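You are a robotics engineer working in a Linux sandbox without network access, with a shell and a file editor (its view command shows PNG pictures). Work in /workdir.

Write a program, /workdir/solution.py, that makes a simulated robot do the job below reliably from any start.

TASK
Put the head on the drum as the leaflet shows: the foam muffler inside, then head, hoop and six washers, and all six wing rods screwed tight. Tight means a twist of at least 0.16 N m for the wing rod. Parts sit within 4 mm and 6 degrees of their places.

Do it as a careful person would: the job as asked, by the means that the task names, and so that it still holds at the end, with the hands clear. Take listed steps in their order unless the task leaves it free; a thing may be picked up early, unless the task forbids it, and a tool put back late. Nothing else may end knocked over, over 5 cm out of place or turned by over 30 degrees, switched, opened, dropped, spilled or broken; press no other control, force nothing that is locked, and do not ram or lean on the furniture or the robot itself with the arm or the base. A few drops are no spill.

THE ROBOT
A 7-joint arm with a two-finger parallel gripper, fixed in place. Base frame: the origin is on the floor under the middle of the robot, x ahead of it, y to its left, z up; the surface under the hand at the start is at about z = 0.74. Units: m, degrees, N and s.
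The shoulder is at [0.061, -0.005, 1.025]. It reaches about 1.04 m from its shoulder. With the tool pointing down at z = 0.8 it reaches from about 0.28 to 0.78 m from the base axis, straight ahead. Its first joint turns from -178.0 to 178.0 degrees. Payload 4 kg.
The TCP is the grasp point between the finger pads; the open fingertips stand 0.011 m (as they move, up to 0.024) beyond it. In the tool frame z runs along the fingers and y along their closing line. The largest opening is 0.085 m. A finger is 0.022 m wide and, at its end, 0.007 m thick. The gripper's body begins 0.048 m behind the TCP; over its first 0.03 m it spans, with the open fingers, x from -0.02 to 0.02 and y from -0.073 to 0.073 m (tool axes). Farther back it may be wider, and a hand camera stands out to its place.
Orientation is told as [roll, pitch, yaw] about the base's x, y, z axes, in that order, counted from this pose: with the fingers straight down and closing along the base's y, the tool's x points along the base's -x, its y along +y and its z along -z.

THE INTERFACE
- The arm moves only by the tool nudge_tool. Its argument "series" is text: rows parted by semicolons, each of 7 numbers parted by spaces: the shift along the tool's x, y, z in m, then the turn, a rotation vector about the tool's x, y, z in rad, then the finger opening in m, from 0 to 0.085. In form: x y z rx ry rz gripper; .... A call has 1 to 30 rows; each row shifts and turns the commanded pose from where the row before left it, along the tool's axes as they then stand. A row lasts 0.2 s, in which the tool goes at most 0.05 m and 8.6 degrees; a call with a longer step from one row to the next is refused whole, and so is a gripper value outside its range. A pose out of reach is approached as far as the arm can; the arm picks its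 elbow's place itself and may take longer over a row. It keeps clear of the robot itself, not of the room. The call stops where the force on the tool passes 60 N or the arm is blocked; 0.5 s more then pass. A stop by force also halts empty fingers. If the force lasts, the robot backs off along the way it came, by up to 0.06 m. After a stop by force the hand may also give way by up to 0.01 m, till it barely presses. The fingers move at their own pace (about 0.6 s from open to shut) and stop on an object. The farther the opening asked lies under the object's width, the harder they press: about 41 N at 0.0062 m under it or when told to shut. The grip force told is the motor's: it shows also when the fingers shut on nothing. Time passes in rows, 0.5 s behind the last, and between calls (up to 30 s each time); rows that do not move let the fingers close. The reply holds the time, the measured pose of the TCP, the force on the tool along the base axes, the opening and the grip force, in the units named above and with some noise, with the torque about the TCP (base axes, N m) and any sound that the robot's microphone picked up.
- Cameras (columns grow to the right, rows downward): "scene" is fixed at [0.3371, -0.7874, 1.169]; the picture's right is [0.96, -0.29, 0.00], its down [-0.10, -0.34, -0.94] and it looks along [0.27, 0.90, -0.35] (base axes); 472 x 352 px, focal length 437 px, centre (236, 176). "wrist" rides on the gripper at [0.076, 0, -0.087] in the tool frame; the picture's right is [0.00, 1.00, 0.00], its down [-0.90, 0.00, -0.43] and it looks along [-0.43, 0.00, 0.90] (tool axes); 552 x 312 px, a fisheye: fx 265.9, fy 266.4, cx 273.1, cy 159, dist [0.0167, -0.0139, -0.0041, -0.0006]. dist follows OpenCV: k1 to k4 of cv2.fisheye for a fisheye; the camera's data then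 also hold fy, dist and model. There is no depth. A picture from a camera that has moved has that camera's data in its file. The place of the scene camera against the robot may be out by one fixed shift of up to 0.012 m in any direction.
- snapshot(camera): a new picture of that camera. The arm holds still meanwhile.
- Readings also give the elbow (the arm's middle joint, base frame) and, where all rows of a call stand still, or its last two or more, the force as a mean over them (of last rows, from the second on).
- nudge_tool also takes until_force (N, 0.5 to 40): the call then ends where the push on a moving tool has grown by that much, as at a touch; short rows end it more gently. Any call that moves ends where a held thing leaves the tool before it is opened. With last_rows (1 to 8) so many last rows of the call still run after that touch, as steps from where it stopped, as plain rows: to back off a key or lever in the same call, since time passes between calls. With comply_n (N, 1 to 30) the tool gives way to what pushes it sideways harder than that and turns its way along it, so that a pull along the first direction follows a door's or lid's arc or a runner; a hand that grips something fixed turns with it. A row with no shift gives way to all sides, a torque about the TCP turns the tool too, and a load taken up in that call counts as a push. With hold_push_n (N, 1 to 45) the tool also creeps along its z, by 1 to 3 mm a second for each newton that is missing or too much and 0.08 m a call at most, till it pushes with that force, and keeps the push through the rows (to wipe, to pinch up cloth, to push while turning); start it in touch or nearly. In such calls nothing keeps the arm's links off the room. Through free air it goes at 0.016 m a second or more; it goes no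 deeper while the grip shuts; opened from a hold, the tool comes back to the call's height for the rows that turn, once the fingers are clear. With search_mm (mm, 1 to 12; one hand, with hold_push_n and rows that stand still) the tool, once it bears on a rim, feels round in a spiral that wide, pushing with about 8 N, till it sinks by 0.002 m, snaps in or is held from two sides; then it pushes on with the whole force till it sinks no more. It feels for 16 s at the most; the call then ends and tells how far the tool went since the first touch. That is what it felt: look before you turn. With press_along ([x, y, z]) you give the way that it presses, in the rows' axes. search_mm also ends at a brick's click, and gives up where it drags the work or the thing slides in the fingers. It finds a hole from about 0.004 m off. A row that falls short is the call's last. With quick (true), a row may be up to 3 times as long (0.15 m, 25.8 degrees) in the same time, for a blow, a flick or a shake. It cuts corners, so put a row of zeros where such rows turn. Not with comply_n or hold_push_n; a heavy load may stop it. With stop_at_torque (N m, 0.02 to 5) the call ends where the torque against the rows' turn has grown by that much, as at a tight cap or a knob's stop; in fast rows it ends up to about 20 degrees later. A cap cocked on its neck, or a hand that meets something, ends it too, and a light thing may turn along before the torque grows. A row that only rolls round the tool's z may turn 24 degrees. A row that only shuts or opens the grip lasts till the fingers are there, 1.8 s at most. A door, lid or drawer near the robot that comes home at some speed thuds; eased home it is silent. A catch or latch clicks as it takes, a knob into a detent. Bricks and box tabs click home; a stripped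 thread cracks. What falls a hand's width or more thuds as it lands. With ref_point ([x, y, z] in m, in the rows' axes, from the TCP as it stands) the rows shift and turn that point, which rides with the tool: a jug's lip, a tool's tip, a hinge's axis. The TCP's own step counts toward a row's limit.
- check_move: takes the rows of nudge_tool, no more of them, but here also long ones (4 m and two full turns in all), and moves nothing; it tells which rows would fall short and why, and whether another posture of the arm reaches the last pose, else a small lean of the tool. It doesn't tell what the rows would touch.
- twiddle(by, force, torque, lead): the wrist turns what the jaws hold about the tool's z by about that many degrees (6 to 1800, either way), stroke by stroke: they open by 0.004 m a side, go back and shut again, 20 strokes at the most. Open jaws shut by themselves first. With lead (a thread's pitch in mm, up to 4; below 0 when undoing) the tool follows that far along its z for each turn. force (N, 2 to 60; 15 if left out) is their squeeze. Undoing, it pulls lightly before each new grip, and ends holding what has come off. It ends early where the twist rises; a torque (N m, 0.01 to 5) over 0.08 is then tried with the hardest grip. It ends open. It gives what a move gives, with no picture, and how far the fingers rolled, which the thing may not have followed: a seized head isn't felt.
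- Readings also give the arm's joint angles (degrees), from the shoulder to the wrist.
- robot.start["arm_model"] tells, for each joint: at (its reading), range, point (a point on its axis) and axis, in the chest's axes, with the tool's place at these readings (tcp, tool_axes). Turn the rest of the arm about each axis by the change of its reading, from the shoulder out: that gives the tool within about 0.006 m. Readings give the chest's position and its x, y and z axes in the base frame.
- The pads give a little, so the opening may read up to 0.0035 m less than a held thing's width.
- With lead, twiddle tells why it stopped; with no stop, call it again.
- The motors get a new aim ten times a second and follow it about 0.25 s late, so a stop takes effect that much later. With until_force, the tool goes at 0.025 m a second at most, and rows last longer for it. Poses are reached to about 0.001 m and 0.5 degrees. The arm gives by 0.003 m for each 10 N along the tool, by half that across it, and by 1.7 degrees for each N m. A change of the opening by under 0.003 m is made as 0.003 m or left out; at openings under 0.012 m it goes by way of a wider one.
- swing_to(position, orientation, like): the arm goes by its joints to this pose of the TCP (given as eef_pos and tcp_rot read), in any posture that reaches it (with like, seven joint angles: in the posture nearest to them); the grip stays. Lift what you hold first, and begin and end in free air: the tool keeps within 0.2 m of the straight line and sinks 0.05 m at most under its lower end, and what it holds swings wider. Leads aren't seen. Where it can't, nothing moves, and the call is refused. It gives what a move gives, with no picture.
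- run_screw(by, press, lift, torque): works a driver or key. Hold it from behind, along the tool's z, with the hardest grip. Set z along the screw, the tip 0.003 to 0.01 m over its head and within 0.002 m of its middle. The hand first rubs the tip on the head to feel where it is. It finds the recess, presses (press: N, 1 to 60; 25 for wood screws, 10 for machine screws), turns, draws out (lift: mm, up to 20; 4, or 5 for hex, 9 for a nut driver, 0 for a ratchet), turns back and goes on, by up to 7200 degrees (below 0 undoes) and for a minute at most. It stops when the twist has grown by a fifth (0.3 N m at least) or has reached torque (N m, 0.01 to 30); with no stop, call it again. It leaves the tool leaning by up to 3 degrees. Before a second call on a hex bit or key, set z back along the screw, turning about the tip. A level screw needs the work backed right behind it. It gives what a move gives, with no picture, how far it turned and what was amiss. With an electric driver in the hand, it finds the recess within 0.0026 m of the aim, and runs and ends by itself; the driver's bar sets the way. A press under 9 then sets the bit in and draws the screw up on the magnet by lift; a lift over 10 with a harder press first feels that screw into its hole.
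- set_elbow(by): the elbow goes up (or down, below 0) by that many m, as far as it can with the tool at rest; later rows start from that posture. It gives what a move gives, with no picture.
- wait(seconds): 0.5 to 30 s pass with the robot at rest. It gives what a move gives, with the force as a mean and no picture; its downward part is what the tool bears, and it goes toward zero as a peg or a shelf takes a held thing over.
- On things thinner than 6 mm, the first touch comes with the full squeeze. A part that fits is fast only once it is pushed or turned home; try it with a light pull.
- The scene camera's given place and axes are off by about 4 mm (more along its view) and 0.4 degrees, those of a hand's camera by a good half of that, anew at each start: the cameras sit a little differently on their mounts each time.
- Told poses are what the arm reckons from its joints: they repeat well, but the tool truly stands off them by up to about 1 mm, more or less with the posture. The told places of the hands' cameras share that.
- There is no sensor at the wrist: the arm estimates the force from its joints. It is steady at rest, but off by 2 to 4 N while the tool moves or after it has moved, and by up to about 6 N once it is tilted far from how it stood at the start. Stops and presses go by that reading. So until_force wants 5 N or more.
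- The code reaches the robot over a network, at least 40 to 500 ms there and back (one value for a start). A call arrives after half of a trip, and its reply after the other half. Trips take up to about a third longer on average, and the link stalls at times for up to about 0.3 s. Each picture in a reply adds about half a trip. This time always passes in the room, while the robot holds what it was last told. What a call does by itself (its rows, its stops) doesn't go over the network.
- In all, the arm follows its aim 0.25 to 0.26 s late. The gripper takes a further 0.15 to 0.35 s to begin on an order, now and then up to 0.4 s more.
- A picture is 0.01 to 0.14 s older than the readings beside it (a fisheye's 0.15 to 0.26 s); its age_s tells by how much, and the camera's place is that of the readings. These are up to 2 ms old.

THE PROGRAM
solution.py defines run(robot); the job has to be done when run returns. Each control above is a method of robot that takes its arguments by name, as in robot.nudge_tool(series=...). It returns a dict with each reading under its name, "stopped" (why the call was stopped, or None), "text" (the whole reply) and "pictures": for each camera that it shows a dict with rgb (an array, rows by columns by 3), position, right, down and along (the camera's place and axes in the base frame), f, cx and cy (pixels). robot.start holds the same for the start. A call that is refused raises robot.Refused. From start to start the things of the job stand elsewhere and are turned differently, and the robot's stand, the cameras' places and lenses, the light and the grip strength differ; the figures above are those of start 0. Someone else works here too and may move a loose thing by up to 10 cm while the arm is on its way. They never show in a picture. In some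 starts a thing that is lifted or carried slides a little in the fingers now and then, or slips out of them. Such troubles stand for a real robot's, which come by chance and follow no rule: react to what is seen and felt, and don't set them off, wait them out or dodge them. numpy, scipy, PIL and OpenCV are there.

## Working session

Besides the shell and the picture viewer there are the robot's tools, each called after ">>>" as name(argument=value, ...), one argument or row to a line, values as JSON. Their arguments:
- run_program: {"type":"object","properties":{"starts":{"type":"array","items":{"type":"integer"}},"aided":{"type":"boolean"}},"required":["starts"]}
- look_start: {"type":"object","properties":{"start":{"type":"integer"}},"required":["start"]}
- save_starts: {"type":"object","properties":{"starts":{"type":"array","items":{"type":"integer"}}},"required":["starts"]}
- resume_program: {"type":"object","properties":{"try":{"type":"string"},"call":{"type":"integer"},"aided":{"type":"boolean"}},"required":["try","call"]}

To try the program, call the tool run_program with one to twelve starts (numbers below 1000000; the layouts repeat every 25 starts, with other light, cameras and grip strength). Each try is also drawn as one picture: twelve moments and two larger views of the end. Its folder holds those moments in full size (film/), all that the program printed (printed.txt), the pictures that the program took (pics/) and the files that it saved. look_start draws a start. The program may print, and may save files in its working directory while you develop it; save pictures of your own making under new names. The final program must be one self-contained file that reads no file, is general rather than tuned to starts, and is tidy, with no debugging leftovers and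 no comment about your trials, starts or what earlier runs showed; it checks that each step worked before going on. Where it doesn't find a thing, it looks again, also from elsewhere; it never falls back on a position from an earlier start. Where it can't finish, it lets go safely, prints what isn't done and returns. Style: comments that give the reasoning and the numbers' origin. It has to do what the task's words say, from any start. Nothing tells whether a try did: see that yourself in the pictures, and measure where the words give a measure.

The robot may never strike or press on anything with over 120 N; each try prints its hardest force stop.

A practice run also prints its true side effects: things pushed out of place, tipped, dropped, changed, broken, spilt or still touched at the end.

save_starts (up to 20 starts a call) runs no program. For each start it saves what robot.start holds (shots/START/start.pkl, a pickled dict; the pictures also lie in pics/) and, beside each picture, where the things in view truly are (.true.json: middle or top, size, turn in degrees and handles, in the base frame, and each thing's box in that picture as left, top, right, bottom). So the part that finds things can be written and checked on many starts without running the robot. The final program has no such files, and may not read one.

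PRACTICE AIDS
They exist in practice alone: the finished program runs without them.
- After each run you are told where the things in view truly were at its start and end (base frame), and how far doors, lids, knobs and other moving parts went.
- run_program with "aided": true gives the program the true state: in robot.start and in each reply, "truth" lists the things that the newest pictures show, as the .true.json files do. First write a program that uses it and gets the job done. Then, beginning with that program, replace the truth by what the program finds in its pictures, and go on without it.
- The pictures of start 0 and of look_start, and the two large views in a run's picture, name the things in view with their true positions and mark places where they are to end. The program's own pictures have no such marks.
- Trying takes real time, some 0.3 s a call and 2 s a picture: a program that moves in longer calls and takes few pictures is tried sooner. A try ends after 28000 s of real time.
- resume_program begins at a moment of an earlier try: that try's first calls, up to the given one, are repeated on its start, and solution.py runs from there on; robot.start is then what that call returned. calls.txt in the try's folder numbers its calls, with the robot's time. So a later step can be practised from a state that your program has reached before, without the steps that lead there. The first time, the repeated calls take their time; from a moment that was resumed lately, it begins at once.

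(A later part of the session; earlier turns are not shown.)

>>> run_program(
  starts=[325,327,336,339,340,341,342,343,344,345,346,348],
  aided=true,
)

```text
start 325: the program ran to its end; ended at 2472 s after 1351 calls; force stops 0; side effects: none; picture: runs/041_start325/film.png
truly, at the start (base frame, m): drum head middle [0.73, 0.36, 0.794], turned -90.0 degrees; foam muffler middle [0.507, -0.07, 0.77], turned 41.0 degrees; sleeve washer middle [0.566, -0.115, 0.773], turned -90.0 degrees; drum hoop middle [0.733, -0.23, 0.769], turned -90.0 degrees; sleeve washer middle [0.566, -0.16, 0.773], turned -90.0 degrees; sleeve washer middle [0.566, -0.25, 0.773], turned -90.0 degrees; sleeve washer middle [0.566, -0.205, 0.773], turned -90.0 degrees; sleeve washer middle [0.566, -0.295, 0.773], turned -90.0 degrees; sleeve washer middle [0.566, -0.34, 0.773], turned -90.0 degrees; wing rod middle [0.507, 0.319, 0.747], turned -74.0 degrees; wing rod middle [0.488, 0.46, 0.747], turned 39.0 degrees; wing rod middle [0.46, 0.469, 0.75], turned 120.0 degrees; wing rod middle [0.527, 0.202, 0.748], turned 19.0 degrees; wing rod middle [0.543, 0.356, 0.772], turned -91.0 degrees; wing rod middle [0.566, 0.282, 0.79], turned 0.0 degrees; drum work board middle [0.708, 0.065, 0.769], turned -90.0 degrees
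truly, at the end (base frame, m): drum head middle [0.741, 0.069, 0.824], turned -107.0 degrees; sleeve washer middle [0.862, 0.068, 0.831], turned -30.0 degrees; drum hoop middle [0.741, 0.068, 0.829], turned -90.0 degrees; sleeve washer middle [0.802, 0.172, 0.831], turned -18.0 degrees; sleeve washer middle [0.62, 0.069, 0.831], turned -69.0 degrees; sleeve washer middle [0.681, 0.173, 0.831], turned -121.0 degrees; sleeve washer middle [0.68, -0.036, 0.831], turned -39.0 degrees; sleeve washer middle [0.801, -0.037, 0.831], turned -123.0 degrees; wing rod middle [0.679, -0.036, 0.835], turned -127.0 degrees; wing rod middle [0.801, 0.173, 0.835], turned 86.0 degrees; wing rod middle [0.68, 0.173, 0.835], turned 89.0 degrees; wing rod middle [0.619, 0.069, 0.835], turned 94.0 degrees; wing rod middle [0.8, -0.037, 0.835], turned -111.0 degrees; wing rod middle [0.861, 0.068, 0.835], turned -72.0 degrees; drum shell middle [0.74, 0.068, 0.791], turned -90.0 degrees; drum work board middle [0.708, 0.065, 0.769], turned -90.0 degrees
At 86 s, done: finding the parts.
At 179 s, done: the muffler.
At 250 s, done: the head.
At 722 s, done: standing the rods in their rack.
At 760 s, done: drawing the drum within reach.
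At 770 s, done: measuring the lugs.
At 816 s, done: the hoop.
At 851 s, done: washer 1.
At 887 s, done: washer 2.
At 925 s, done: washer 3.
At 959 s, done: washer 4.
At 994 s, done: washer 5.
At 1032 s, done: washer 6.
At 1137 s, done: starting rod 4.
At 1259 s, done: starting rod 1.
At 1366 s, done: starting rod 3.
At 1483 s, done: starting rod 6.
At 1591 s, done: starting rod 2.
At 1697 s, done: starting rod 5.
At 1819 s, done: tightening rod 4.
At 1931 s, done: tightening rod 1.
At 2044 s, done: tightening rod 3.
At 2176 s, done: tightening rod 6.
At 2304 s, done: tightening rod 2.
At 2423 s, done: tightening rod 5.
At 2472 s, done: pushing the drum back.
The head is on the drum, and all six rods are tight.

start 327: the program ran to its end; ended at 3656 s after 1765 calls; force stops 0; side effects: none; picture: runs/041_start327/film.png
truly, at the start (base frame, m): drum head middle [0.68, 0.36, 0.794], turned -90.0 degrees; foam muffler middle [0.503, -0.045, 0.784], turned -100.0 degrees; sleeve washer middle [0.516, -0.115, 0.773], turned -90.0 degrees; drum hoop middle [0.683, -0.23, 0.769], turned -90.0 degrees; sleeve washer middle [0.516, -0.16, 0.773], turned -90.0 degrees; sleeve washer middle [0.516, -0.25, 0.773], turned -90.0 degrees; sleeve washer middle [0.516, -0.205, 0.773], turned -90.0 degrees; sleeve washer middle [0.516, -0.295, 0.773], turned -90.0 degrees; sleeve washer middle [0.516, -0.34, 0.773], turned -90.0 degrees; wing rod middle [0.453, 0.299, 0.747], turned -34.0 degrees; wing rod middle [0.457, 0.411, 0.747], turned -77.0 degrees; wing rod middle [0.482, 0.448, 0.758], turned -90.0 degrees; wing rod middle [0.495, 0.218, 0.761], turned 5.0 degrees; wing rod middle [0.442, 0.501, 0.747], turned -59.0 degrees; wing rod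 middle [0.54, 0.311, 0.764], turned -84.0 degrees; drum shell middle [0.693, 0.065, 0.791], turned -90.0 degrees
truly, at the end (base frame, m): drum head middle [0.614, 0.056, 0.824], turned -106.0 degrees; sleeve washer middle [0.734, 0.056, 0.831], turned -122.0 degrees; drum hoop middle [0.614, 0.056, 0.829], turned -30.0 degrees; sleeve washer middle [0.674, 0.161, 0.831], turned -11.0 degrees; sleeve washer middle [0.493, 0.056, 0.831], turned -48.0 degrees; sleeve washer middle [0.553, 0.161, 0.831], turned -96.0 degrees; sleeve washer middle [0.553, -0.049, 0.831], turned -40.0 degrees; sleeve washer middle [0.674, -0.048, 0.831], turned -168.0 degrees; wing rod middle [0.553, -0.049, 0.835], turned 54.0 degrees; wing rod middle [0.735, 0.056, 0.835], turned -86.0 degrees; wing rod middle [0.553, 0.161, 0.835], turned -105.0 degrees; wing rod middle [0.493, 0.056, 0.835], turned -55.0 degrees; wing rod middle [0.674, 0.161, 0.835], turned 103.0 degrees; wing rod middle [0.674, -0.048, 0.835], turned -79.0 degrees; drum shell middle [0.614, 0.056, 0.791], turned -90.0 degrees; drum work board middle [0.658, 0.065, 0.769], turned -90.0 degrees
At 88 s, done: finding the parts.
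At 148 s, the fingers missed a thing. Getting clear to try again.
At 258 s, done: the muffler.
At 345 s, done: the head.
At 458 s, the move was stopped: stopped in row 5: the held thing left the tool; the commanded pose is now the measured one. Getting clear to try again.
At 510 s, the arm fell short of a place. Getting clear to try again.
At 684 s, the move was stopped: stopped in row 6: the held thing left the tool; the commanded pose is now the measured one. Getting clear to try again.
At 1298 s, the move was stopped: stopped in row 3: the held thing left the tool; the commanded pose is now the measured one. Getting clear to try again.
At 1462 s, the fingers missed a thing. Getting clear to try again.
At 1626 s, done: standing the rods in their rack.
At 1667 s, done: drawing the drum within reach.
At 1679 s, done: measuring the lugs.
At 1734 s, done: the hoop.
At 1801 s, done: washer 1.
At 1845 s, done: washer 2.
At 1890 s, done: washer 3.
At 1933 s, done: washer 4.
At 1975 s, done: washer 5.
At 2020 s, done: washer 6.
At 2152 s, done: starting rod 4.
At 2281 s, done: starting rod 1.
At 2411 s, done: starting rod 3.
At 2575 s, done: starting rod 6.
At 2698 s, done: starting rod 2.
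At 2840 s, done: starting rod 5.
At 2964 s, done: tightening rod 4.
At 3107 s, done: tightening rod 1.
At 3243 s, done: tightening rod 3.
At 3369 s, done: tightening rod 6.
At 3503 s, done: tightening rod 2.
At 3643 s, done: tightening rod 5.
Stopped because 'watchdog'. Not done: pushing the drum back.

start 336: the program ran to its end; ended at 3604 s after 2358 calls; force stops 0; side effects: none; picture: runs/041_start336/film.png
truly, at the start (base frame, m): drum head middle [0.73, 0.21, 0.794], turned -90.0 degrees; foam muffler middle [0.576, -0.185, 0.784], turned -90.0 degrees; sleeve washer middle [0.566, -0.265, 0.773], turned -90.0 degrees; drum hoop middle [0.733, -0.38, 0.769], turned -90.0 degrees; sleeve washer middle [0.566, -0.31, 0.773], turned -90.0 degrees; sleeve washer middle [0.566, -0.4, 0.773], turned -90.0 degrees; sleeve washer middle [0.566, -0.355, 0.773], turned -90.0 degrees; sleeve washer middle [0.566, -0.445, 0.773], turned -90.0 degrees; sleeve washer middle [0.566, -0.49, 0.773], turned -90.0 degrees; wing rod middle [0.491, 0.361, 0.747], turned -28.0 degrees; wing rod middle [0.566, 0.32, 0.79], turned 0.0 degrees; wing rod middle [0.474, 0.262, 0.747], turned -44.0 degrees; wing rod middle [0.665, 0.062, 0.761], turned 34.0 degrees; wing rod middle [0.484, 0.113, 0.747], turned -103.0 degrees; wing rod middle [0.566, 0.132, 0.79], turned 0.0 degrees; drum work board middle [0.708, -0.085, 0.769], turned -90.0 degrees
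truly, at the end (base frame, m): drum head middle [0.744, -0.084, 0.824], turned -108.0 degrees; sleeve washer middle [0.566, -0.265, 0.773], turned -90.0 degrees; drum hoop middle [0.733, -0.38, 0.769], turned -90.0 degrees; sleeve washer middle [0.566, -0.31, 0.773], turned -90.0 degrees; sleeve washer middle [0.566, -0.355, 0.773], turned -90.0 degrees; wing rod middle [0.486, 0.361, 0.747], turned -38.0 degrees; wing rod middle [0.566, 0.32, 0.79], turned 0.0 degrees; wing rod middle [0.456, 0.268, 0.747], turned -29.0 degrees; wing rod middle [0.667, 0.065, 0.761], turned 41.0 degrees; wing rod middle [0.484, 0.113, 0.747], turned -103.0 degrees; wing rod middle [0.566, 0.132, 0.79], turned 101.0 degrees; purple towel middle [0.531, 0.476, 0.758], its own corners [[0.508, 0.406, 0.745], [0.454, 0.481, 0.749], [0.437, 0.609, 0.717], [0.715, 0.535, 0.749]], 36% lying open; drum work board middle [0.708, -0.085, 0.769], turned -90.0 degrees; drum shell middle [0.743, -0.085, 0.791], turned -90.0 degrees
in.
At 2092 s, the fingers missed a thing. Getting clear to try again.
At 2154 s, the fingers missed a thing. Getting clear to try again.
At 2196 s, the fingers missed a thing. Getting clear to try again.
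At 2254 s, the fingers missed a thing. Getting clear to try again.
At 2288 s, the fingers missed a thing. Getting clear to try again.
At 2344 s, the fingers missed a thing. Getting clear to try again.
At 2381 s, the fingers missed a thing. Getting clear to try again.
At 2438 s, the fingers missed a thing. Getting clear to try again.
At 2476 s, the fingers missed a thing. Getting clear to try again.
At 2530 s, the fingers missed a thing. Getting clear to try again.
At 2564 s, the fingers missed a thing. Getting clear to try again.
At 2620 s, the fingers missed a thing. Getting clear to try again.
At 2656 s, the fingers missed a thing. Getting clear to try again.
At 2713 s, the fingers missed a thing. Getting clear to try again.
At 2755 s, the fingers missed a thing. Getting clear to try again.
At 2789 s, the fingers missed a thing. Getting clear to try again.
At 2827 s, the fingers missed a thing. Getting clear to try again.
At 2861 s, the fingers missed a thing. Getting clear to try again.
At 2895 s, the fingers missed a thing. Getting clear to try again.
At 2928 s, the fingers missed a thing. Getting clear to try again.
At 2961 s, the fingers missed a thing. Getting clear to try again.
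At 2995 s, the fingers missed a thing. Getting clear to try again.
At 3028 s, the fingers missed a thing. Getting clear to try again.
At 3063 s, the fingers missed a thing. Getting clear to try again.
At 3096 s, the fingers missed a thing. Getting clear to try again.
At 3130 s, the fingers missed a thing. Getting clear to try again.
At 3164 s, the fingers missed a thing. Getting clear to try again.
At 3198 s, the fingers missed a thing. Getting clear to try again.
At 3269 s, the fingers missed a thing. Getting clear to try again.
At 3552 s, the fingers missed a thing. Getting clear to try again.
At 3591 s, the fingers missed a thing. Getting clear to try again.
Stopped because 'watchdog'. Not done: standing the rods in their rack, drawing the drum within reach, measuring the lugs, the hoop, washer 1, washer 2, washer 3, washer 4, washer 5, washer 6, starting rod 4, starting rod 1, starting rod 3, starting rod 6, starting rod 2, starting rod 5, tightening rod 4, tightening rod 1, tightening rod 3, tightening rod 6, tightening rod 2, tightening rod 5, pushing the drum back.

start 339: the program ran to its end; ended at 2757 s after 1515 calls; force stops 0; side effects: none; picture: runs/041_start339/film.png
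truly, at the start (base frame, m): drum head middle [0.68, 0.26, 0.794], turned -90.0 degrees; foam muffler middle [0.427, -0.157, 0.767], turned -89.0 degrees; sleeve washer middle [0.516, -0.215, 0.773], turned -90.0 degrees; drum hoop middle [0.683, -0.33, 0.769], turned -90.0 degrees; sleeve washer middle [0.516, -0.26, 0.773], turned -90.0 degrees; sleeve washer middle [0.516, -0.35, 0.773], turned -90.0 degrees; sleeve washer middle [0.516, -0.305, 0.773], turned -90.0 degrees; sleeve washer middle [0.516, -0.395, 0.773], turned -90.0 degrees; sleeve washer middle [0.516, -0.44, 0.773], turned -90.0 degrees; wing rod middle [0.459, 0.139, 0.747], turned 132.0 degrees; wing rod middle [0.464, 0.369, 0.747], turned -5.0 degrees; wing rod middle [0.368, 0.25, 0.747], turned -26.0 degrees; wing rod middle [0.552, 0.119, 0.761], turned 132.0 degrees; wing rod middle [0.474, 0.23, 0.747], turned -22.0 degrees; wing rod middle [0.476, 0.289, 0.747], turned -30.0 degrees; drum shell middle [0.693, -0.035, 0.791], turned -90.0 degrees
truly, at the end (base frame, m): drum head middle [0.689, -0.039, 0.824], turned -110.0 degrees; sleeve washer middle [0.811, -0.04, 0.831], turned -70.0 degrees; drum hoop middle [0.69, -0.038, 0.829], turned -31.0 degrees; sleeve washer middle [0.751, 0.066, 0.831], turned -16.0 degrees; sleeve washer middle [0.569, -0.037, 0.831], turned -66.0 degrees; sleeve washer middle [0.63, 0.067, 0.831], turned -121.0 degrees; sleeve washer middle [0.628, -0.142, 0.831], turned 10.0 degrees; sleeve washer middle [0.749, -0.144, 0.831], turned -116.0 degrees; wing rod middle [0.568, -0.037, 0.835], turned -138.0 degrees; wing rod middle [0.751, 0.066, 0.835], turned 97.0 degrees; wing rod middle [0.63, 0.067, 0.835], turned 83.0 degrees; wing rod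 middle [0.627, -0.142, 0.835], turned 93.0 degrees; wing rod middle [0.81, -0.04, 0.835], turned 74.0 degrees; wing rod middle [0.748, -0.144, 0.835], turned 64.0 degrees; drum shell middle [0.689, -0.038, 0.791], turned -91.0 degrees; drum work board middle [0.658, -0.035, 0.769], turned -90.0 degrees
At 70 s, done: finding the parts.
At 216 s, done: the muffler.
At 288 s, done: the head.
At 748 s, the fingers missed a thing. Getting clear to try again.
At 967 s, done: standing the rods in their rack.
At 1002 s, done: drawing the drum within reach.
At 1011 s, done: measuring the lugs.
At 1058 s, done: the hoop.
At 1106 s, done: washer 1.
At 1159 s, done: washer 2.
At 1195 s, done: washer 3.
At 1230 s, done: washer 4.
At 1269 s, done: washer 5.
At 1307 s, done: washer 6.
At 1414 s, done: starting rod 4.
At 1529 s, done: starting rod 1.
At 1640 s, done: starting rod 3.
At 1753 s, done: starting rod 6.
At 1858 s, done: starting rod 2.
At 1976 s, done: starting rod 5.
At 2105 s, done: tightening rod 4.
At 2234 s, done: tightening rod 1.
At 2350 s, done: tightening rod 3.
At 2484 s, done: tightening rod 6.
At 2604 s, done: tightening rod 2.
At 2712 s, done: tightening rod 5.
At 2757 s, done: pushing the drum back.
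The head is on the drum, and all six rods are tight.

start 340: the program ran to its end; ended at 2686 s after 1571 calls; force stops 0; side effects: none; picture: runs/041_start340/film.png
truly, at the start (base frame, m): drum head middle [0.68, 0.46, 0.794], turned -90.0 degrees; foam muffler middle [0.526, 0.065, 0.784], turned -90.0 degrees; sleeve washer middle [0.516, -0.015, 0.773], turned -90.0 degrees; drum hoop middle [0.683, -0.13, 0.769], turned -90.0 degrees; sleeve washer middle [0.516, -0.06, 0.773], turned -90.0 degrees; sleeve washer middle [0.516, -0.15, 0.773], turned -90.0 degrees; sleeve washer middle [0.516, -0.105, 0.773], turned -90.0 degrees; sleeve washer middle [0.516, -0.195, 0.773], turned -90.0 degrees; sleeve washer middle [0.516, -0.24, 0.773], turned -90.0 degrees; wing rod middle [0.429, 0.509, 0.746], turned -177.0 degrees; wing rod middle [0.497, 0.532, 0.789], turned 83.0 degrees; wing rod middle [0.47, 0.565, 0.748], turned -139.0 degrees; wing rod middle [0.598, 0.323, 0.761], turned -108.0 degrees; wing rod middle [0.45, 0.501, 0.747], turned 6.0 degrees; wing rod middle [0.469, 0.417, 0.747], turned 6.0 degrees
truly, at the end (base frame, m): drum head middle [0.693, 0.167, 0.824], turned -104.0 degrees; sleeve washer middle [0.813, 0.176, 0.831], turned -104.0 degrees; drum hoop middle [0.693, 0.168, 0.829], turned -86.0 degrees; sleeve washer middle [0.746, 0.276, 0.831], turned -23.0 degrees; sleeve washer middle [0.572, 0.159, 0.831], turned -82.0 degrees; sleeve washer middle [0.625, 0.268, 0.831], turned -143.0 degrees; sleeve washer middle [0.64, 0.059, 0.831], turned -2.0 degrees; sleeve washer middle [0.76, 0.067, 0.831], turned -113.0 degrees; wing rod middle [0.76, 0.067, 0.835], turned -102.0 degrees; wing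 rod middle [0.625, 0.268, 0.835], turned 68.0 degrees; wing rod middle [0.745, 0.276, 0.835], turned -70.0 degrees; wing rod middle [0.571, 0.159, 0.835], turned 89.0 degrees; wing rod middle [0.639, 0.059, 0.835], turned 48.0 degrees; wing rod middle [0.813, 0.176, 0.835], turned -79.0 degrees; drum shell middle [0.692, 0.168, 0.791], turned -86.0 degrees; drum work board middle [0.658, 0.165, 0.769], turned -90.0 degrees
At 75 s, done: finding the parts.
At 128 s, the move was stopped: stopped in row 9: the held thing left the tool; the commanded pose is now the measured one. Getting clear to try again.
At 203 s, done: the muffler.
At 268 s, done: the head.
At 304 s, the fingers missed a thing. Getting clear to try again.
At 344 s, the fingers missed a thing. Getting clear to try again.
At 580 s, the fingers missed a thing. Getting clear to try again.
At 989 s, done: standing the rods in their rack.
At 1021 s, done: drawing the drum within reach.
At 1030 s, done: measuring the lugs.
At 1051 s, the move was stopped: stopped in row 11: the held thing left the tool; the commanded pose is now the measured one. Getting clear to try again.
At 1096 s, done: the hoop.
At 1133 s, done: washer 1.
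At 1165 s, done: washer 2.
At 1213 s, done: washer 3.
At 1245 s, done: washer 4.
At 1278 s, done: washer 5.
At 1313 s, done: washer 6.
At 1412 s, done: starting rod 4.
At 1516 s, done: starting rod 1.
At 1615 s, done: starting rod 3.
At 1726 s, done: starting rod 6.
At 1826 s, done: starting rod 2.
At 1950 s, done: starting rod 5.
At 2053 s, done: tightening rod 4.
At 2167 s, done: tightening rod 1.
At 2283 s, done: tightening rod 3.
At 2405 s, done: tightening rod 6.
At 2514 s, done: tightening rod 2.
At 2625 s, done: tightening rod 5.
At 2686 s, done: pushing the drum back.
The head is on the drum, and all six rods are tight.

start 341: the program ran to its end; ended at 2845 s after 1537 calls; force stops 0; side effects: none; picture: runs/041_start341/film.png
truly, at the start (base frame, m): drum head middle [0.73, 0.36, 0.794], turned -90.0 degrees; foam muffler middle [0.479, -0.045, 0.77], turned -41.0 degrees; sleeve washer middle [0.566, -0.115, 0.773], turned -90.0 degrees; drum hoop middle [0.733, -0.23, 0.769], turned -90.0 degrees; sleeve washer middle [0.566, -0.16, 0.773], turned -90.0 degrees; sleeve washer middle [0.566, -0.25, 0.773], turned -90.0 degrees; sleeve washer middle [0.566, -0.205, 0.773], turned -90.0 degrees; sleeve washer middle [0.566, -0.295, 0.773], turned -90.0 degrees; sleeve washer middle [0.566, -0.34, 0.773], turned -90.0 degrees; wing rod middle [0.489, 0.315, 0.75], turned 161.0 degrees; wing rod middle [0.527, 0.385, 0.747], turned -3.0 degrees; wing rod middle [0.511, 0.373, 0.753], turned -137.0 degrees; wing rod middle [0.516, 0.188, 0.747], turned -170.0 degrees; wing rod middle [0.506, 0.46, 0.747], turned -109.0 degrees; wing rod middle [0.533, 0.245, 0.772], turned 161.0 degrees
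truly, at the end (base frame, m): drum head middle [0.741, 0.067, 0.824], turned -108.0 degrees; sleeve washer middle [0.862, 0.066, 0.831], turned -60.0 degrees; drum hoop middle [0.741, 0.067, 0.829], turned -90.0 degrees; sleeve washer middle [0.802, 0.171, 0.831], turned -14.0 degrees; sleeve washer middle [0.62, 0.068, 0.831], turned -78.0 degrees; sleeve washer middle [0.681, 0.172, 0.831], turned -131.0 degrees; sleeve washer middle [0.68, -0.038, 0.831], turned -19.0 degrees; sleeve washer middle [0.801, -0.038, 0.831], turned -125.0 degrees; wing rod middle [0.861, 0.066, 0.835], turned 48.0 degrees; wing rod middle [0.8, -0.039, 0.835], turned 9.0 degrees; wing rod middle [0.68, 0.172, 0.835], turned -76.0 degrees; wing rod middle [0.801, 0.171, 0.835], turned -78.0 degrees; wing rod middle [0.679, -0.038, 0.835], turned -127.0 degrees; wing rod middle [0.619, 0.067, 0.835], turned 109.0 degrees; drum shell middle [0.74, 0.067, 0.791], turned -90.0 degrees; drum work board middle [0.708, 0.065, 0.769], turned -90.0 degrees
At 74 s, done: finding the parts.
At 162 s, done: the muffler.
At 234 s, done: the head.
At 1063 s, done: standing the rods in their rack.
At 1098 s, done: drawing the drum within reach.
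At 1107 s, done: measuring the lugs.
At 1155 s, done: the hoop.
At 1190 s, done: washer 1.
At 1227 s, done: washer 2.
At 1275 s, done: washer 3.
At 1309 s, done: washer 4.
At 1345 s, done: washer 5.
At 1383 s, done: washer 6.
At 1497 s, done: starting rod 4.
At 1610 s, done: starting rod 1.
At 1722 s, done: starting rod 3.
At 1842 s, done: starting rod 6.
At 1947 s, done: starting rod 2.
At 2054 s, done: starting rod 5.
At 2164 s, done: tightening rod 4.
At 2295 s, done: tightening rod 1.
At 2413 s, done: tightening rod 3.
At 2536 s, done: tightening rod 6.
At 2659 s, done: tightening rod 2.
At 2794 s, done: tightening rod 5.
At 2844 s, done: pushing the drum back.
The head is on the drum, and all six rods are tight.

start 342: the program ran to its end; ended at 2968 s after 1788 calls; force stops 0; side effects: none; picture: runs/041_start342/film.png
truly, at the start (base frame, m): drum head middle [0.68, 0.26, 0.794], turned -90.0 degrees; foam muffler middle [0.508, -0.136, 0.784], turned -45.0 degrees; sleeve washer middle [0.516, -0.215, 0.773], turned -90.0 degrees; drum hoop middle [0.683, -0.33, 0.769], turned -90.0 degrees; sleeve washer middle [0.516, -0.26, 0.773], turned -90.0 degrees; sleeve washer middle [0.516, -0.35, 0.773], turned -90.0 degrees; sleeve washer middle [0.516, -0.305, 0.773], turned -90.0 degrees; sleeve washer middle [0.516, -0.395, 0.773], turned -90.0 degrees; sleeve washer middle [0.516, -0.44, 0.773], turned -90.0 degrees; wing rod middle [0.436, 0.238, 0.747], turned 99.0 degrees; wing rod middle [0.421, 0.384, 0.747], turned 43.0 degrees; wing rod middle [0.484, 0.447, 0.749], turned -101.0 degrees; wing rod middle [0.615, 0.123, 0.761], turned -90.0 degrees; wing rod middle [0.45, 0.292, 0.747], turned 143.0 degrees; wing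 rod middle [0.516, 0.182, 0.79], turned 0.0 degrees; purple towel middle [0.486, 0.523, 0.76], its own corners [[0.472, 0.439, 0.743], [0.41, 0.508, 0.745], [0.387, 0.658, 0.719], [0.663, 0.58, 0.748]], 35% lying open
truly, at the end (base frame, m): drum head middle [0.624, -0.034, 0.824], turned -107.0 degrees; sleeve washer middle [0.745, -0.029, 0.832], turned 61.0 degrees; drum hoop middle [0.624, -0.035, 0.829], turned -27.0 degrees; sleeve washer middle [0.68, 0.073, 0.831], turned 0.0 degrees; sleeve washer middle [0.503, -0.04, 0.831], turned -60.0 degrees; sleeve washer middle [0.559, 0.067, 0.831], turned -98.0 degrees; sleeve washer middle [0.569, -0.142, 0.831], turned 9.0 degrees; sleeve washer middle [0.69, -0.137, 0.831], turned -94.0 degrees; wing rod middle [0.559, 0.068, 0.835], turned 92.0 degrees; wing rod middle [0.502, -0.04, 0.835], turned 83.0 degrees; wing rod middle [0.471, 0.454, 0.749], turned -105.0 degrees; wing rod middle [0.516, 0.369, 0.79], turned 74.0 degrees; wing rod middle [0.69, -0.138, 0.835], turned 80.0 degrees; wing rod middle [0.745, -0.029, 0.836], turned -96.0 degrees; drum shell middle [0.624, -0.032, 0.791], turned -92.0 degrees; drum work board middle [0.658, -0.035, 0.769], turned -90.0 degrees
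At 90 s, done: finding the parts.
At 174 s, done: the muffler.
At 243 s, done: the head.
At 910 s, the fingers missed a thing. Getting clear to try again.
At 1371 s, done: standing the rods in their rack.
At 1408 s, done: drawing the drum within reach.
At 1417 s, done: measuring the lugs.
At 1463 s, done: the hoop.
At 1509 s, done: washer 1.
At 1545 s, done: washer 2.
At 1582 s, done: washer 3.
At 1619 s, done: washer 4.
At 1655 s, done: washer 5.
At 1692 s, done: washer 6.
At 2116 s, done: starting rod 4.
At 2243 s, done: starting rod 1.
At 2348 s, done: starting rod 3.
Stopped because a rod doesn't catch in its lug. Not done: starting rod 6, starting rod 2, starting rod 5, tightening rod 4, tightening rod 1, tightening rod 3, tightening rod 6, tightening rod 2, tightening rod 5, pushing the drum back.

start 343: the program ran to its end; ended at 2340 s after 1284 calls; force stops 0; side effects: none; picture: runs/041_start343/film.png
truly, at the start (base frame, m): drum head middle [0.68, 0.36, 0.794], turned -90.0 degrees; foam muffler middle [0.526, -0.035, 0.784], turned -90.0 degrees; sleeve washer middle [0.516, -0.115, 0.773], turned -90.0 degrees; drum hoop middle [0.683, -0.23, 0.769], turned -90.0 degrees; sleeve washer middle [0.516, -0.16, 0.773], turned -90.0 degrees; sleeve washer middle [0.516, -0.25, 0.773], turned -90.0 degrees; sleeve washer middle [0.516, -0.205, 0.773], turned -90.0 degrees; sleeve washer middle [0.516, -0.295, 0.773], turned -90.0 degrees; sleeve washer middle [0.516, -0.34, 0.773], turned -90.0 degrees; wing rod middle [0.408, 0.301, 0.747], turned -34.0 degrees; wing rod middle [0.48, 0.526, 0.748], turned -165.0 degrees; wing rod middle [0.516, 0.423, 0.79], turned 0.0 degrees; wing rod middle [0.516, 0.235, 0.79],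 turned 0.0 degrees; wing rod middle [0.398, 0.408, 0.747], turned 76.0 degrees; wing rod middle [0.516, 0.282, 0.79], turned 0.0 degrees; drum shell middle [0.693, 0.065, 0.791], turned -90.0 degrees
truly, at the end (base frame, m): drum head middle [0.686, 0.064, 0.824], turned -110.0 degrees; sleeve washer middle [0.807, 0.07, 0.831], turned -121.0 degrees; drum hoop middle [0.687, 0.064, 0.829], turned -87.0 degrees; sleeve washer middle [0.741, 0.171, 0.831], turned -18.0 degrees; sleeve washer middle [0.565, 0.058, 0.831], turned -75.0 degrees; sleeve washer middle [0.62, 0.166, 0.831], turned -86.0 degrees; sleeve washer middle [0.631, -0.044, 0.831], turned -23.0 degrees; sleeve washer middle [0.752, -0.038, 0.831], turned -117.0 degrees; wing rod middle [0.62, 0.165, 0.835], turned 91.0 degrees; wing rod middle [0.63, -0.044, 0.835], turned 85.0 degrees; wing rod middle [0.74, 0.171, 0.835], turned -61.0 degrees; wing rod middle [0.564, 0.058, 0.835], turned -39.0 degrees; wing rod middle [0.751, -0.038, 0.835], turned 102.0 degrees; wing rod middle [0.806, 0.07, 0.835], turned -85.0 degrees; drum shell middle [0.685, 0.064, 0.791], turned -87.0 degrees; drum work board middle [0.658, 0.065, 0.769], turned -90.0 degrees
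At 90 s, done: finding the parts.
At 173 s, done: the muffler.
At 277 s, done: the head.
At 359 s, the fingers missed a thing. Getting clear to try again.
At 556 s, done: standing the rods in their rack.
At 589 s, done: drawing the drum within reach.
At 598 s, done: measuring the lugs.
At 646 s, done: the hoop.
At 703 s, done: washer 1.
At 744 s, done: washer 2.
At 793 s, done: washer 3.
At 828 s, done: washer 4.
At 863 s, done: washer 5.
At 900 s, done: washer 6.
At 1013 s, done: starting rod 4.
At 1125 s, done: starting rod 1.
At 1231 s, done: starting rod 3.
At 1352 s, done: starting rod 6.
At 1469 s, done: starting rod 2.
At 1578 s, done: starting rod 5.
At 1688 s, done: tightening rod 4.
At 1818 s, done: tightening rod 1.
At 1944 s, done: tightening rod 3.
At 2053 s, done: tightening rod 6.
At 2175 s, done: tightening rod 2.
At 2291 s, done: tightening rod 5.
At 2340 s, done: pushing the drum back.
The head is on the drum, and all six rods are tight.

start 344: the program ran to its end; ended at 2279 s after 1346 calls; force stops 0; side effects: none; picture: runs/041_start344/film.png
truly, at the start (base frame, m): drum head middle [0.73, 0.36, 0.794], turned -90.0 degrees; foam muffler middle [0.47, -0.067, 0.77], turned -1.0 degrees; sleeve washer middle [0.566, -0.115, 0.773], turned -90.0 degrees; drum hoop middle [0.733, -0.23, 0.769], turned -90.0 degrees; sleeve washer middle [0.566, -0.16, 0.773], turned -90.0 degrees; sleeve washer middle [0.566, -0.25, 0.773], turned -90.0 degrees; sleeve washer middle [0.566, -0.205, 0.773], turned -90.0 degrees; sleeve washer middle [0.566, -0.295, 0.773], turned -90.0 degrees; sleeve washer middle [0.566, -0.34, 0.773], turned -90.0 degrees; wing rod middle [0.499, 0.385, 0.747], turned 81.0 degrees; wing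 rod middle [0.426, 0.462, 0.747], turned -143.0 degrees; wing rod middle [0.489, 0.326, 0.747], turned 179.0 degrees; wing rod middle [0.617, 0.212, 0.761], turned -48.0 degrees; wing rod middle [0.499, 0.484, 0.747], turned -122.0 degrees; wing rod middle [0.517, 0.282, 0.747], turned -130.0 degrees
truly, at the end (base frame, m): drum head middle [0.74, 0.068, 0.824], turned -115.0 degrees; sleeve washer middle [0.861, 0.063, 0.831], turned -34.0 degrees; drum hoop middle [0.74, 0.068, 0.829], turned -92.0 degrees; sleeve washer middle [0.804, 0.17, 0.831], turned -16.0 degrees; sleeve washer middle [0.619, 0.072, 0.831], turned -76.0 degrees; sleeve washer middle [0.683, 0.175, 0.831], turned -131.0 degrees; sleeve washer middle [0.675, -0.035, 0.831], turned -26.0 degrees; sleeve washer middle [0.796, -0.039, 0.831], turned -120.0 degrees; wing rod middle [0.683, 0.175, 0.835], turned -73.0 degrees; wing rod middle [0.795, -0.04, 0.835], turned 83.0 degrees; wing rod middle [0.618, 0.072, 0.835], turned 123.0 degrees; wing rod middle [0.803, 0.17, 0.835], turned 100.0 degrees; wing rod middle [0.675, -0.035, 0.835], turned 7.0 degrees; wing rod middle [0.86, 0.063, 0.835], turned -89.0 degrees; drum shell middle [0.739, 0.067, 0.791], turned -92.0 degrees; drum work board middle [0.708, 0.065, 0.769], turned -90.0 degrees
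At 67 s, done: finding the parts.
At 141 s, done: the muffler.
At 207 s, done: the head.
At 665 s, done: standing the rods in their rack.
At 698 s, done: drawing the drum within reach.
At 706 s, done: measuring the lugs.
At 746 s, done: the hoop.
At 777 s, done: washer 1.
At 810 s, done: washer 2.
At 844 s, done: washer 3.
At 876 s, done: washer 4.
At 906 s, done: washer 5.
At 952 s, done: washer 6.
At 1055 s, done: starting rod 4.
At 1160 s, done: starting rod 1.
At 1262 s, done: starting rod 3.
At 1369 s, done: starting rod 6.
At 1466 s, done: starting rod 2.
At 1572 s, done: starting rod 5.
At 1669 s, done: tightening rod 4.
At 1778 s, done: tightening rod 1.
At 1883 s, done: tightening rod 3.
At 1988 s, done: tightening rod 6.
At 2093 s, done: tightening rod 2.
At 2194 s, done: tightening rod 5.
At 2279 s, done: pushing the drum back.
The head is on the drum, and all six rods are tight.

start 345: the program ran to its end; ended at 2647 s after 1381 calls; force stops 0; side effects: none; picture: runs/041_start345/film.png
truly, at the start (base frame, m): drum head middle [0.73, 0.31, 0.794], turned -90.0 degrees; foam muffler middle [0.471, 0.166, 0.77], turned -69.0 degrees; sleeve washer middle [0.566, -0.165, 0.773], turned -90.0 degrees; drum hoop middle [0.733, -0.28, 0.769], turned -90.0 degrees; sleeve washer middle [0.566, -0.21, 0.773], turned -90.0 degrees; sleeve washer middle [0.566, -0.3, 0.773], turned -90.0 degrees; sleeve washer middle [0.566, -0.255, 0.773], turned -90.0 degrees; sleeve washer middle [0.566, -0.345, 0.773], turned -90.0 degrees; sleeve washer middle [0.566, -0.39, 0.773], turned -90.0 degrees; wing rod middle [0.479, 0.34, 0.747], turned 153.0 degrees; wing rod middle [0.45, 0.396, 0.747], turned -41.0 degrees; wing rod middle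 [0.496, 0.446, 0.747], turned 134.0 degrees; wing rod middle [0.67, 0.169, 0.761], turned -34.0 degrees; wing rod middle [0.535, 0.346, 0.772], turned -31.0 degrees; wing rod middle [0.599, 0.237, 0.763], turned -153.0 degrees
truly, at the end (base frame, m): drum head middle [0.74, 0.017, 0.824], turned -101.0 degrees; sleeve washer middle [0.861, 0.015, 0.831], turned -140.0 degrees; drum hoop middle [0.741, 0.017, 0.829], turned -31.0 degrees; sleeve washer middle [0.802, 0.121, 0.831], turned -61.0 degrees; sleeve washer middle [0.619, 0.02, 0.831], turned -68.0 degrees; sleeve washer middle [0.681, 0.123, 0.831], turned -120.0 degrees; sleeve washer middle [0.678, -0.086, 0.831], turned 13.0 degrees; sleeve washer middle [0.799, -0.089, 0.831], turned -116.0 degrees; wing rod middle [0.798, -0.089, 0.835], turned -84.0 degrees; wing rod middle [0.86, 0.015, 0.835], turned 74.0 degrees; wing rod middle [0.618, 0.02, 0.835], turned -60.0 degrees; wing rod middle [0.677, -0.086, 0.835], turned 49.0 degrees; wing rod middle [0.681, 0.123, 0.835], turned -80.0 degrees; wing rod middle [0.802, 0.121, 0.835], turned 38.0 degrees; drum shell middle [0.739, 0.017, 0.791], turned -91.0 degrees; drum work board middle [0.708, 0.015, 0.769], turned -90.0 degrees
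At 78 s, done: finding the parts.
At 167 s, done: the muffler.
At 244 s, done: the head.
At 738 s, done: standing the rods in their rack.
At 778 s, done: drawing the drum within reach.
At 788 s, done: measuring the lugs.
At 839 s, done: the hoop.
At 898 s, done: washer 1.
At 957 s, done: washer 2.
At 996 s, done: washer 3.
At 1035 s, done: washer 4.
At 1073 s, done: washer 5.
At 1112 s, done: washer 6.
At 1233 s, done: starting rod 4.
At 1349 s, done: starting rod 1.
At 1457 s, done: starting rod 3.
At 1584 s, done: starting rod 6.
At 1687 s, done: starting rod 2.
At 1800 s, done: starting rod 5.
At 1918 s, done: tightening rod 4.
At 2042 s, done: tightening rod 1.
At 2165 s, done: tightening rod 3.
At 2292 s, done: tightening rod 6.
At 2423 s, done: tightening rod 2.
At 2552 s, done: tightening rod 5.
At 2646 s, done: pushing the drum back.
The head is on the drum, and all six rods are tight.

start 346: the program ran to its end; ended at 2855 s after 1428 calls; force stops 0; side effects: none; picture: runs/041_start346/film.png
truly, at the start (base frame, m): drum head middle [0.68, 0.46, 0.794], turned -90.0 degrees; foam muffler middle [0.533, 0.067, 0.784], turned -89.0 degrees; sleeve washer middle [0.516, -0.015, 0.773], turned -90.0 degrees; drum hoop middle [0.683, -0.13, 0.769], turned -90.0 degrees; sleeve washer middle [0.516, -0.06, 0.773], turned -90.0 degrees; sleeve washer middle [0.516, -0.15, 0.773], turned -90.0 degrees; sleeve washer middle [0.516, -0.105, 0.773], turned -90.0 degrees; sleeve washer middle [0.516, -0.195, 0.773], turned -90.0 degrees; sleeve washer middle [0.516, -0.24, 0.773], turned -90.0 degrees; wing rod middle [0.49, 0.606, 0.747], turned -40.0 degrees; wing rod middle [0.462, 0.485, 0.747], turned -128.0 degrees; wing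 rod middle [0.465, 0.422, 0.75], turned -82.0 degrees; wing rod middle [0.475, 0.041, 0.752], turned -101.0 degrees; wing rod middle [0.516, 0.476, 0.79], turned 0.0 degrees; wing rod middle [0.631, 0.322, 0.761], turned -55.0 degrees; drum work board middle [0.658, 0.165, 0.769], turned -90.0 degrees
truly, at the end (base frame, m): drum head middle [0.691, 0.167, 0.824], turned -97.0 degrees; sleeve washer middle [0.811, 0.172, 0.831], turned -75.0 degrees; drum hoop middle [0.691, 0.167, 0.829], turned -88.0 degrees; sleeve washer middle [0.747, 0.274, 0.831], turned -21.0 degrees; sleeve washer middle [0.569, 0.163, 0.831], turned -75.0 degrees; sleeve washer middle [0.626, 0.269, 0.831], turned -142.0 degrees; sleeve washer middle [0.634, 0.06, 0.831], turned 0.0 degrees; sleeve washer middle [0.755, 0.064, 0.831], turned -117.0 degrees; wing rod middle [0.633, 0.06, 0.835], turned 108.0 degrees; wing rod middle [0.625, 0.269, 0.835], turned -66.0 degrees; wing rod middle [0.746, 0.274, 0.835], turned -116.0 degrees; wing rod middle [0.811, 0.171, 0.835], turned -80.0 degrees; wing rod middle [0.754, 0.064, 0.835], turned -103.0 degrees; wing rod middle [0.569, 0.162, 0.835], turned 119.0 degrees; drum shell middle [0.69, 0.167, 0.791], turned -88.0 degrees; drum work board middle [0.658, 0.165, 0.769], turned -90.0 degrees
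At 105 s, done: finding the parts.
At 196 s, done: the muffler.
At 277 s, done: the head.
At 814 s, done: standing the rods in their rack.
At 853 s, done: drawing the drum within reach.
At 863 s, done: measuring the lugs.
At 914 s, done: the hoop.
At 953 s, done: washer 1.
At 1005 s, done: washer 2.
At 1046 s, done: washer 3.
At 1084 s, done: washer 4.
At 1125 s, done: washer 5.
At 1166 s, done: washer 6.
At 1291 s, done: starting rod 4.
At 1419 s, done: starting rod 1.
At 1566 s, done: starting rod 3.
At 1720 s, done: starting rod 6.
At 1839 s, done: starting rod 2.
At 2001 s, done: starting rod 5.
At 2128 s, done: tightening rod 4.
At 2257 s, done: tightening rod 1.
At 2392 s, done: tightening rod 3.
At 2525 s, done: tightening rod 6.
At 2668 s, done: tightening rod 2.
At 2797 s, done: tightening rod 5.
At 2854 s, done: pushing the drum back.
The head is on the drum, and all six rods are tight.

start 348: the program ran to its end; ended at 2564 s after 1361 calls; force stops 0; side effects: none; picture: runs/041_start348/film.png
truly, at the start (base frame, m): drum head middle [0.68, 0.46, 0.794], turned -90.0 degrees; foam muffler middle [0.439, 0.036, 0.77], turned 14.0 degrees; sleeve washer middle [0.516, -0.015, 0.773], turned -90.0 degrees; drum hoop middle [0.683, -0.13, 0.769], turned -90.0 degrees; sleeve washer middle [0.516, -0.06, 0.773], turned -90.0 degrees; sleeve washer middle [0.516, -0.15, 0.773], turned -90.0 degrees; sleeve washer middle [0.516, -0.105, 0.773], turned -90.0 degrees; sleeve washer middle [0.516, -0.195, 0.773], turned -90.0 degrees; sleeve washer middle [0.516, -0.24, 0.773], turned -90.0 degrees; wing rod middle [0.449, 0.487, 0.747], turned -108.0 degrees; wing rod middle [0.438, 0.552, 0.747], turned -100.0 degrees; wing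 rod middle [0.457, 0.597, 0.747], turned -106.0 degrees; wing rod middle [0.53, 0.306, 0.761], turned 117.0 degrees; wing rod middle [0.414, 0.452, 0.747], turned 78.0 degrees; wing rod middle [0.516, 0.382, 0.79], turned 0.0 degrees; drum shell middle [0.693, 0.165, 0.791], turned -90.0 degrees
truly, at the end (base frame, m): drum head middle [0.691, 0.166, 0.824], turned -100.0 degrees; sleeve washer middle [0.812, 0.178, 0.831], turned -78.0 degrees; drum hoop middle [0.692, 0.165, 0.829], turned -84.0 degrees; sleeve washer middle [0.74, 0.276, 0.831], turned -17.0 degrees; sleeve washer middle [0.571, 0.152, 0.831], turned -67.0 degrees; sleeve washer middle [0.62, 0.263, 0.831], turned -121.0 degrees; sleeve washer middle [0.642, 0.054, 0.831], turned -8.0 degrees; sleeve washer middle [0.763, 0.068, 0.831], turned -120.0 degrees; wing rod middle [0.642, 0.055, 0.835], turned -116.0 degrees; wing rod middle [0.74, 0.276, 0.835], turned -98.0 degrees; wing rod middle [0.57, 0.152, 0.835], turned -58.0 degrees; wing rod middle [0.762, 0.067, 0.835], turned 80.0 degrees; wing rod middle [0.619, 0.263, 0.835], turned -65.0 degrees; wing rod middle [0.811, 0.178, 0.835], turned -77.0 degrees; drum shell middle [0.691, 0.165, 0.791], turned -84.0 degrees; drum work board middle [0.658, 0.165, 0.769], turned -90.0 degrees
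At 89 s, done: finding the parts.
At 176 s, done: the muffler.
At 249 s, done: the head.
At 499 s, the move was stopped: stopped in row 7: the held thing left the tool; the commanded pose is now the measured one. Getting clear to try again.
At 720 s, done: standing the rods in their rack.
At 755 s, done: drawing the drum within reach.
At 765 s, done: measuring the lugs.
At 840 s, done: the hoop.
At 888 s, done: washer 1.
At 939 s, done: washer 2.
At 979 s, done: washer 3.
At 1015 s, done: washer 4.
At 1051 s, done: washer 5.
At 1090 s, done: washer 6.
At 1208 s, done: starting rod 4.
At 1321 s, done: starting rod 1.
At 1436 s, done: starting rod 3.
At 1550 s, done: starting rod 6.
At 1660 s, done: starting rod 2.
At 1777 s, done: starting rod 5.
At 1888 s, done: tightening rod 4.
At 2026 s, done: tightening rod 1.
At 2151 s, done: tightening rod 3.
At 2274 s, done: tightening rod 6.
At 2396 s, done: tightening rod 2.
At 2513 s, done: tightening rod 5.
At 2563 s, done: pushing the drum back.
The head is on the drum, and all six rods are tight.
```

```bash
cd /workdir; awk '/===== standing/{f=1} f{print}' runs/041_start336/log.txt | grep -vE "^ +(rows|SWING)" | sed -E 's/ q \[.*//; s/ +/ /g' | cut -c1-190 | head -70
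```

```text
===== standing the rods in their rack t 541.4 cpu 125
study shot 80 t 556.7 cpu 127
 rod [-222 382 747] hole None tilt 96 m 276 s 0.34 err [18.4 9.4 -0.1] tilt 96 yaw -1
PLAN w 0.032 lean 36 theta 60 cam 0.9 way [0. 0. 1.] inner [-0.0076 0. 0.0208] hole 0 heading 75 cpu 128
 down floor -0.0000 off [ 0.0004 0.0006 -0.0008] | p [0.4705 0.2499 0.7647] err [0.4 0.6 3.2] F [0.3 0.6 7.2] op 0.0405 0.1
 shut | p [0.4709 0.2498 0.7661] err [0.8 0.5 4.6] F [-0.7 1.1 7. ] op 0.0127 29.8
MISHAP the fingers missed a thing t 571.8
study shot 83 t 590.7 cpu 130
 rod [-220 378 747] hole None tilt 96 m 292 s 0.37 err [16.2 12.1 -0.1] tilt 96 yaw -0
PLAN w 0.032 lean 36 theta 60 cam 0.9 way [0. 0. 1.] inner [-0.0076 -0. 0.0208] hole 0 heading 75 cpu 131
 down floor -0.0000 off [ 0.0005 0.0004 -0.0008] | p [0.4692 0.2501 0.7647] err [0. 0. 0.] F [1.5 1.5 2.5] op 0.0409 0.1
 shut | p [0.4688 0.2494 0.7662] err [-0.4 -0.7 0.7] F [2.7 1.3 3.6] op 0.0127 29.7
MISHAP the fingers missed a thing t 605.0
study shot 86 t 623.7 cpu 133
 rod [-221 379 747] hole None tilt 96 m 291 s 0.38 err [16. 12.5 -0.1] tilt 96 yaw -0
PLAN w 0.032 lean 36 theta 60 cam 0.9 way [0. 0. 1.] inner [-0.0076 -0. 0.0208] hole 0 heading 75 cpu 135
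 down floor -0.0000 off [ 0.0004 -0.0001 -0.0007] | p [0.4688 0.2501 0.7648] err [0. 0. 0.] F [ 0.3 -0.8 3.1] op 0.0409 0.0
 shut | p [0.4688 0.2504 0.7662] err [0. 0.3 0.6] F [-0.4 -0.3 3.5] op 0.0127 29.6
MISHAP the fingers missed a thing t 638.7
study shot 89 t 657.2 cpu 137
 rod [-221 379 747] hole None tilt 96 m 293 s 0.39 err [16.4 12.7 -0.1] tilt 96 yaw -1
PLAN w 0.032 lean 36 theta 60 cam 0.9 way [0. 0. 1.] inner [-0.0076 0. 0.0208] hole 0 heading 75 cpu 139
 down floor -0.0000 off [-0.0001 0.0002 -0.0009] | p [0.468 0.2502 0.7646] err [0. 0. 0.] F [ 1.2 -0.4 2.3] op 0.0401 0.0
 shut | p [0.4679 0.2501 0.7662] err [-0.1 -0.1 0.8] F [0.9 0.2 1.5] op 0.0127 29.4
MISHAP the fingers missed a thing t 673.0
study shot 92 t 691.6 cpu 142
 rod [-222 379 747] hole None tilt 96 m 291 s 0.38 err [16.8 12.1 -0.1] tilt 96 yaw 0
PLAN w 0.032 lean 36 theta 60 cam 0.9 way [0. 0. 1.] inner [-0.0076 -0. 0.0208] hole 0 heading 75 cpu 143
 down floor -0.0000 off [ 0.0001 -0.0001 -0.0009] | p [0.4682 0.2495 0.7646] err [0. 0. 0.] F [0.7 0.3 0.7] op 0.0395 0.1
 shut | p [0.468 0.2493 0.7662] err [-0.2 -0.2 0.8] F [1.2 0.2 0.1] op 0.0127 30.1
MISHAP the fingers missed a thing t 707.4
study shot 95 t 726.5 cpu 145
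 rod [-222 379 746] hole None tilt 91 m 289 s 0.44 err [15.6 12.4 -0.6] tilt 96 yaw -1
PLAN w 0.0045 lean 2 theta 90 cam 1.0 way [0. 0. 1.] inner [-0.0395 0. 0.0194] hole None heading -18 cpu 147
 down floor 0.0011 off [-0.0002 -0.0002 -0.001 ] | p [0.5029 0.277 0.7651] err [0. 0. 0.] F [-0.4 1.4 3.1] op 0.0152 0.1
 shut | p [0.5031 0.2771 0.766 ] err [ 0.2 0.1 -0.2] F [-0.1 1.2 1. ] op 0.0047 27.0
 lifted | p [0.5035 0.2774 0.8365] err [0.4 0.2 0.4] F [0.4 1.4 0.8] op 0.0047 26.6
study shot 98 t 760.4 cpu 151
 rod [-134 436 794] hole None tilt 22 m 168 s 0.52 err [14.5 5.5 3.7] tilt 0 yaw 3
 rod [-220 490 747] hole None tilt 86 m 306 s 0.53 err [ 4.3 18.4 0.2] tilt 96 yaw 0
 REJ [-126 428 786] hole None tilt 50 m -2 s 0.31 err [22.3 -2.5 -4. ] tilt 0 yaw -20
PLAN w 0.032 lean 18 theta 75 cam 1.0 way [0. 0. 1.] inner [-0.0095 0. 0.0207] hole 0 heading 60 cpu 153
 down floor 0.0004 off [0.0006 0.0007 0.0068] | p [0.5106 0.3947 0.7773] err [0. 0. 0.] F [-1.1 0.3 5.6] op 0.0409 0.6
MISHAP the fingers missed a thing t 781.8
study shot 101 t 799.5 cpu 157
 rod [-140 445 787] hole None tilt 9 m 198 s 0.45 err [ 9. 14. -3.1] tilt 0 yaw -0
 rod [-214 491 747] hole None tilt 96 m 405 s 0.59 err [10.3 19.8 -0.1] tilt 96 yaw -0
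PLAN w 0.032 lean 9 theta 0 cam 0.0 way [0. 0. 1.] inner [0. 0. 0.018] hole 2 heading -18 cpu 160
 down floor 0.0193 off [0.0001 0.0001 0.0001] | p [0.573 0.3404 0.83 ] err [0.1 0.1 0.1] F [-0.1 1.3 3.4] op 0.0405 0.1
 shut | p [0.5731 0.3399 0.8296] err [ 0.2 -0.4 -0.3] F [-0.6 1.1 3.4] op 0.0 21.0
MISHAP the fingers missed a thing t 819.7
study shot 104 t 837.2 cpu 163
 rod [-214 491 747] hole None tilt 96 m 401 s 0.60 err [ 9.9 19.7 -0.1] tilt 96 yaw -0
 rod [-140 444 786] hole None tilt 10 m 197 s 0.51 err [ 8.7 13.4 -3.5] tilt 0 yaw 1
PLAN w 0.032 lean 10 theta 0 cam -0.0 way [0. 0. 1.] inner [-0. -0. 0.018] hole 2 heading -173 cpu 167
 down floor 0.0188 off [ 0.0002 -0.0002 0. ] | p [0.5729 0.3401 0.8294] err [ 0.2 -0.2 0. ] F [-0.8 0.9 3.4] op 0.0405 0.0
 shut | p [0.5729 0.3401 0.8295] err [ 0.2 -0.2 0.1] F [-0.7 0.8 3.4] op 0.0 20.6
MISHAP the fingers missed a thing t 855.9
study shot 107 t 871.9 cpu 170
 rod [-214 491 747] hole None tilt 96 m 406 s 0.55 err [ 9.9 19.7 -0.1] tilt 96 yaw -1
 rod [-140 445 788] hole None tilt 7 m 203 s 0.57 err [ 9.2 14.1 -2.1] tilt 0 yaw -0
PLAN w 0.032 lean 7 theta 0 cam -0.0 way [0. 0. 1.] inner [-0. -0. 0.018] hole 2 heading 124 cpu 174
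 down floor 0.0201 off [ 0.0004 0.0003 -0.0003] | p [0.5747 0.3396 0.8308] err [ 0.4 0.3 -0.3] F [0.5 0.9 3.7] op 0.0401 0.0
 shut | p [0.5747 0.3395 0.8308] err [ 0.4 0.2 -0.3] F [0.7 0.9 3.6] op 0.0 22.8
MISHAP the fingers missed a thing t 890.4
study shot 110 t 906.7 cpu 177
 rod [-214 491 747] hole None tilt 96 m 400 s 0.54 err [10.1 19.6 -0.1] tilt 96 yaw -1
 rod [-139 445 788] hole None tilt 6 m 199 s 0.56 err [ 9.5 14.5 -2.1] tilt 0 yaw -0
PLAN w 0.032 lean 6 theta 0 cam -0.0 way [0. 0. 1.] inner [-0. 0. 0.018] hole 2 heading 77 cpu 180
 down floor 0.0199 off [-0.0002 -0.0009 -0.0005] | p [0.5738 0.3382 0.8306] err [-0.2 -0.9 -0.5] F [-1. 0.5 2.5] op 0.0401 0.1
```

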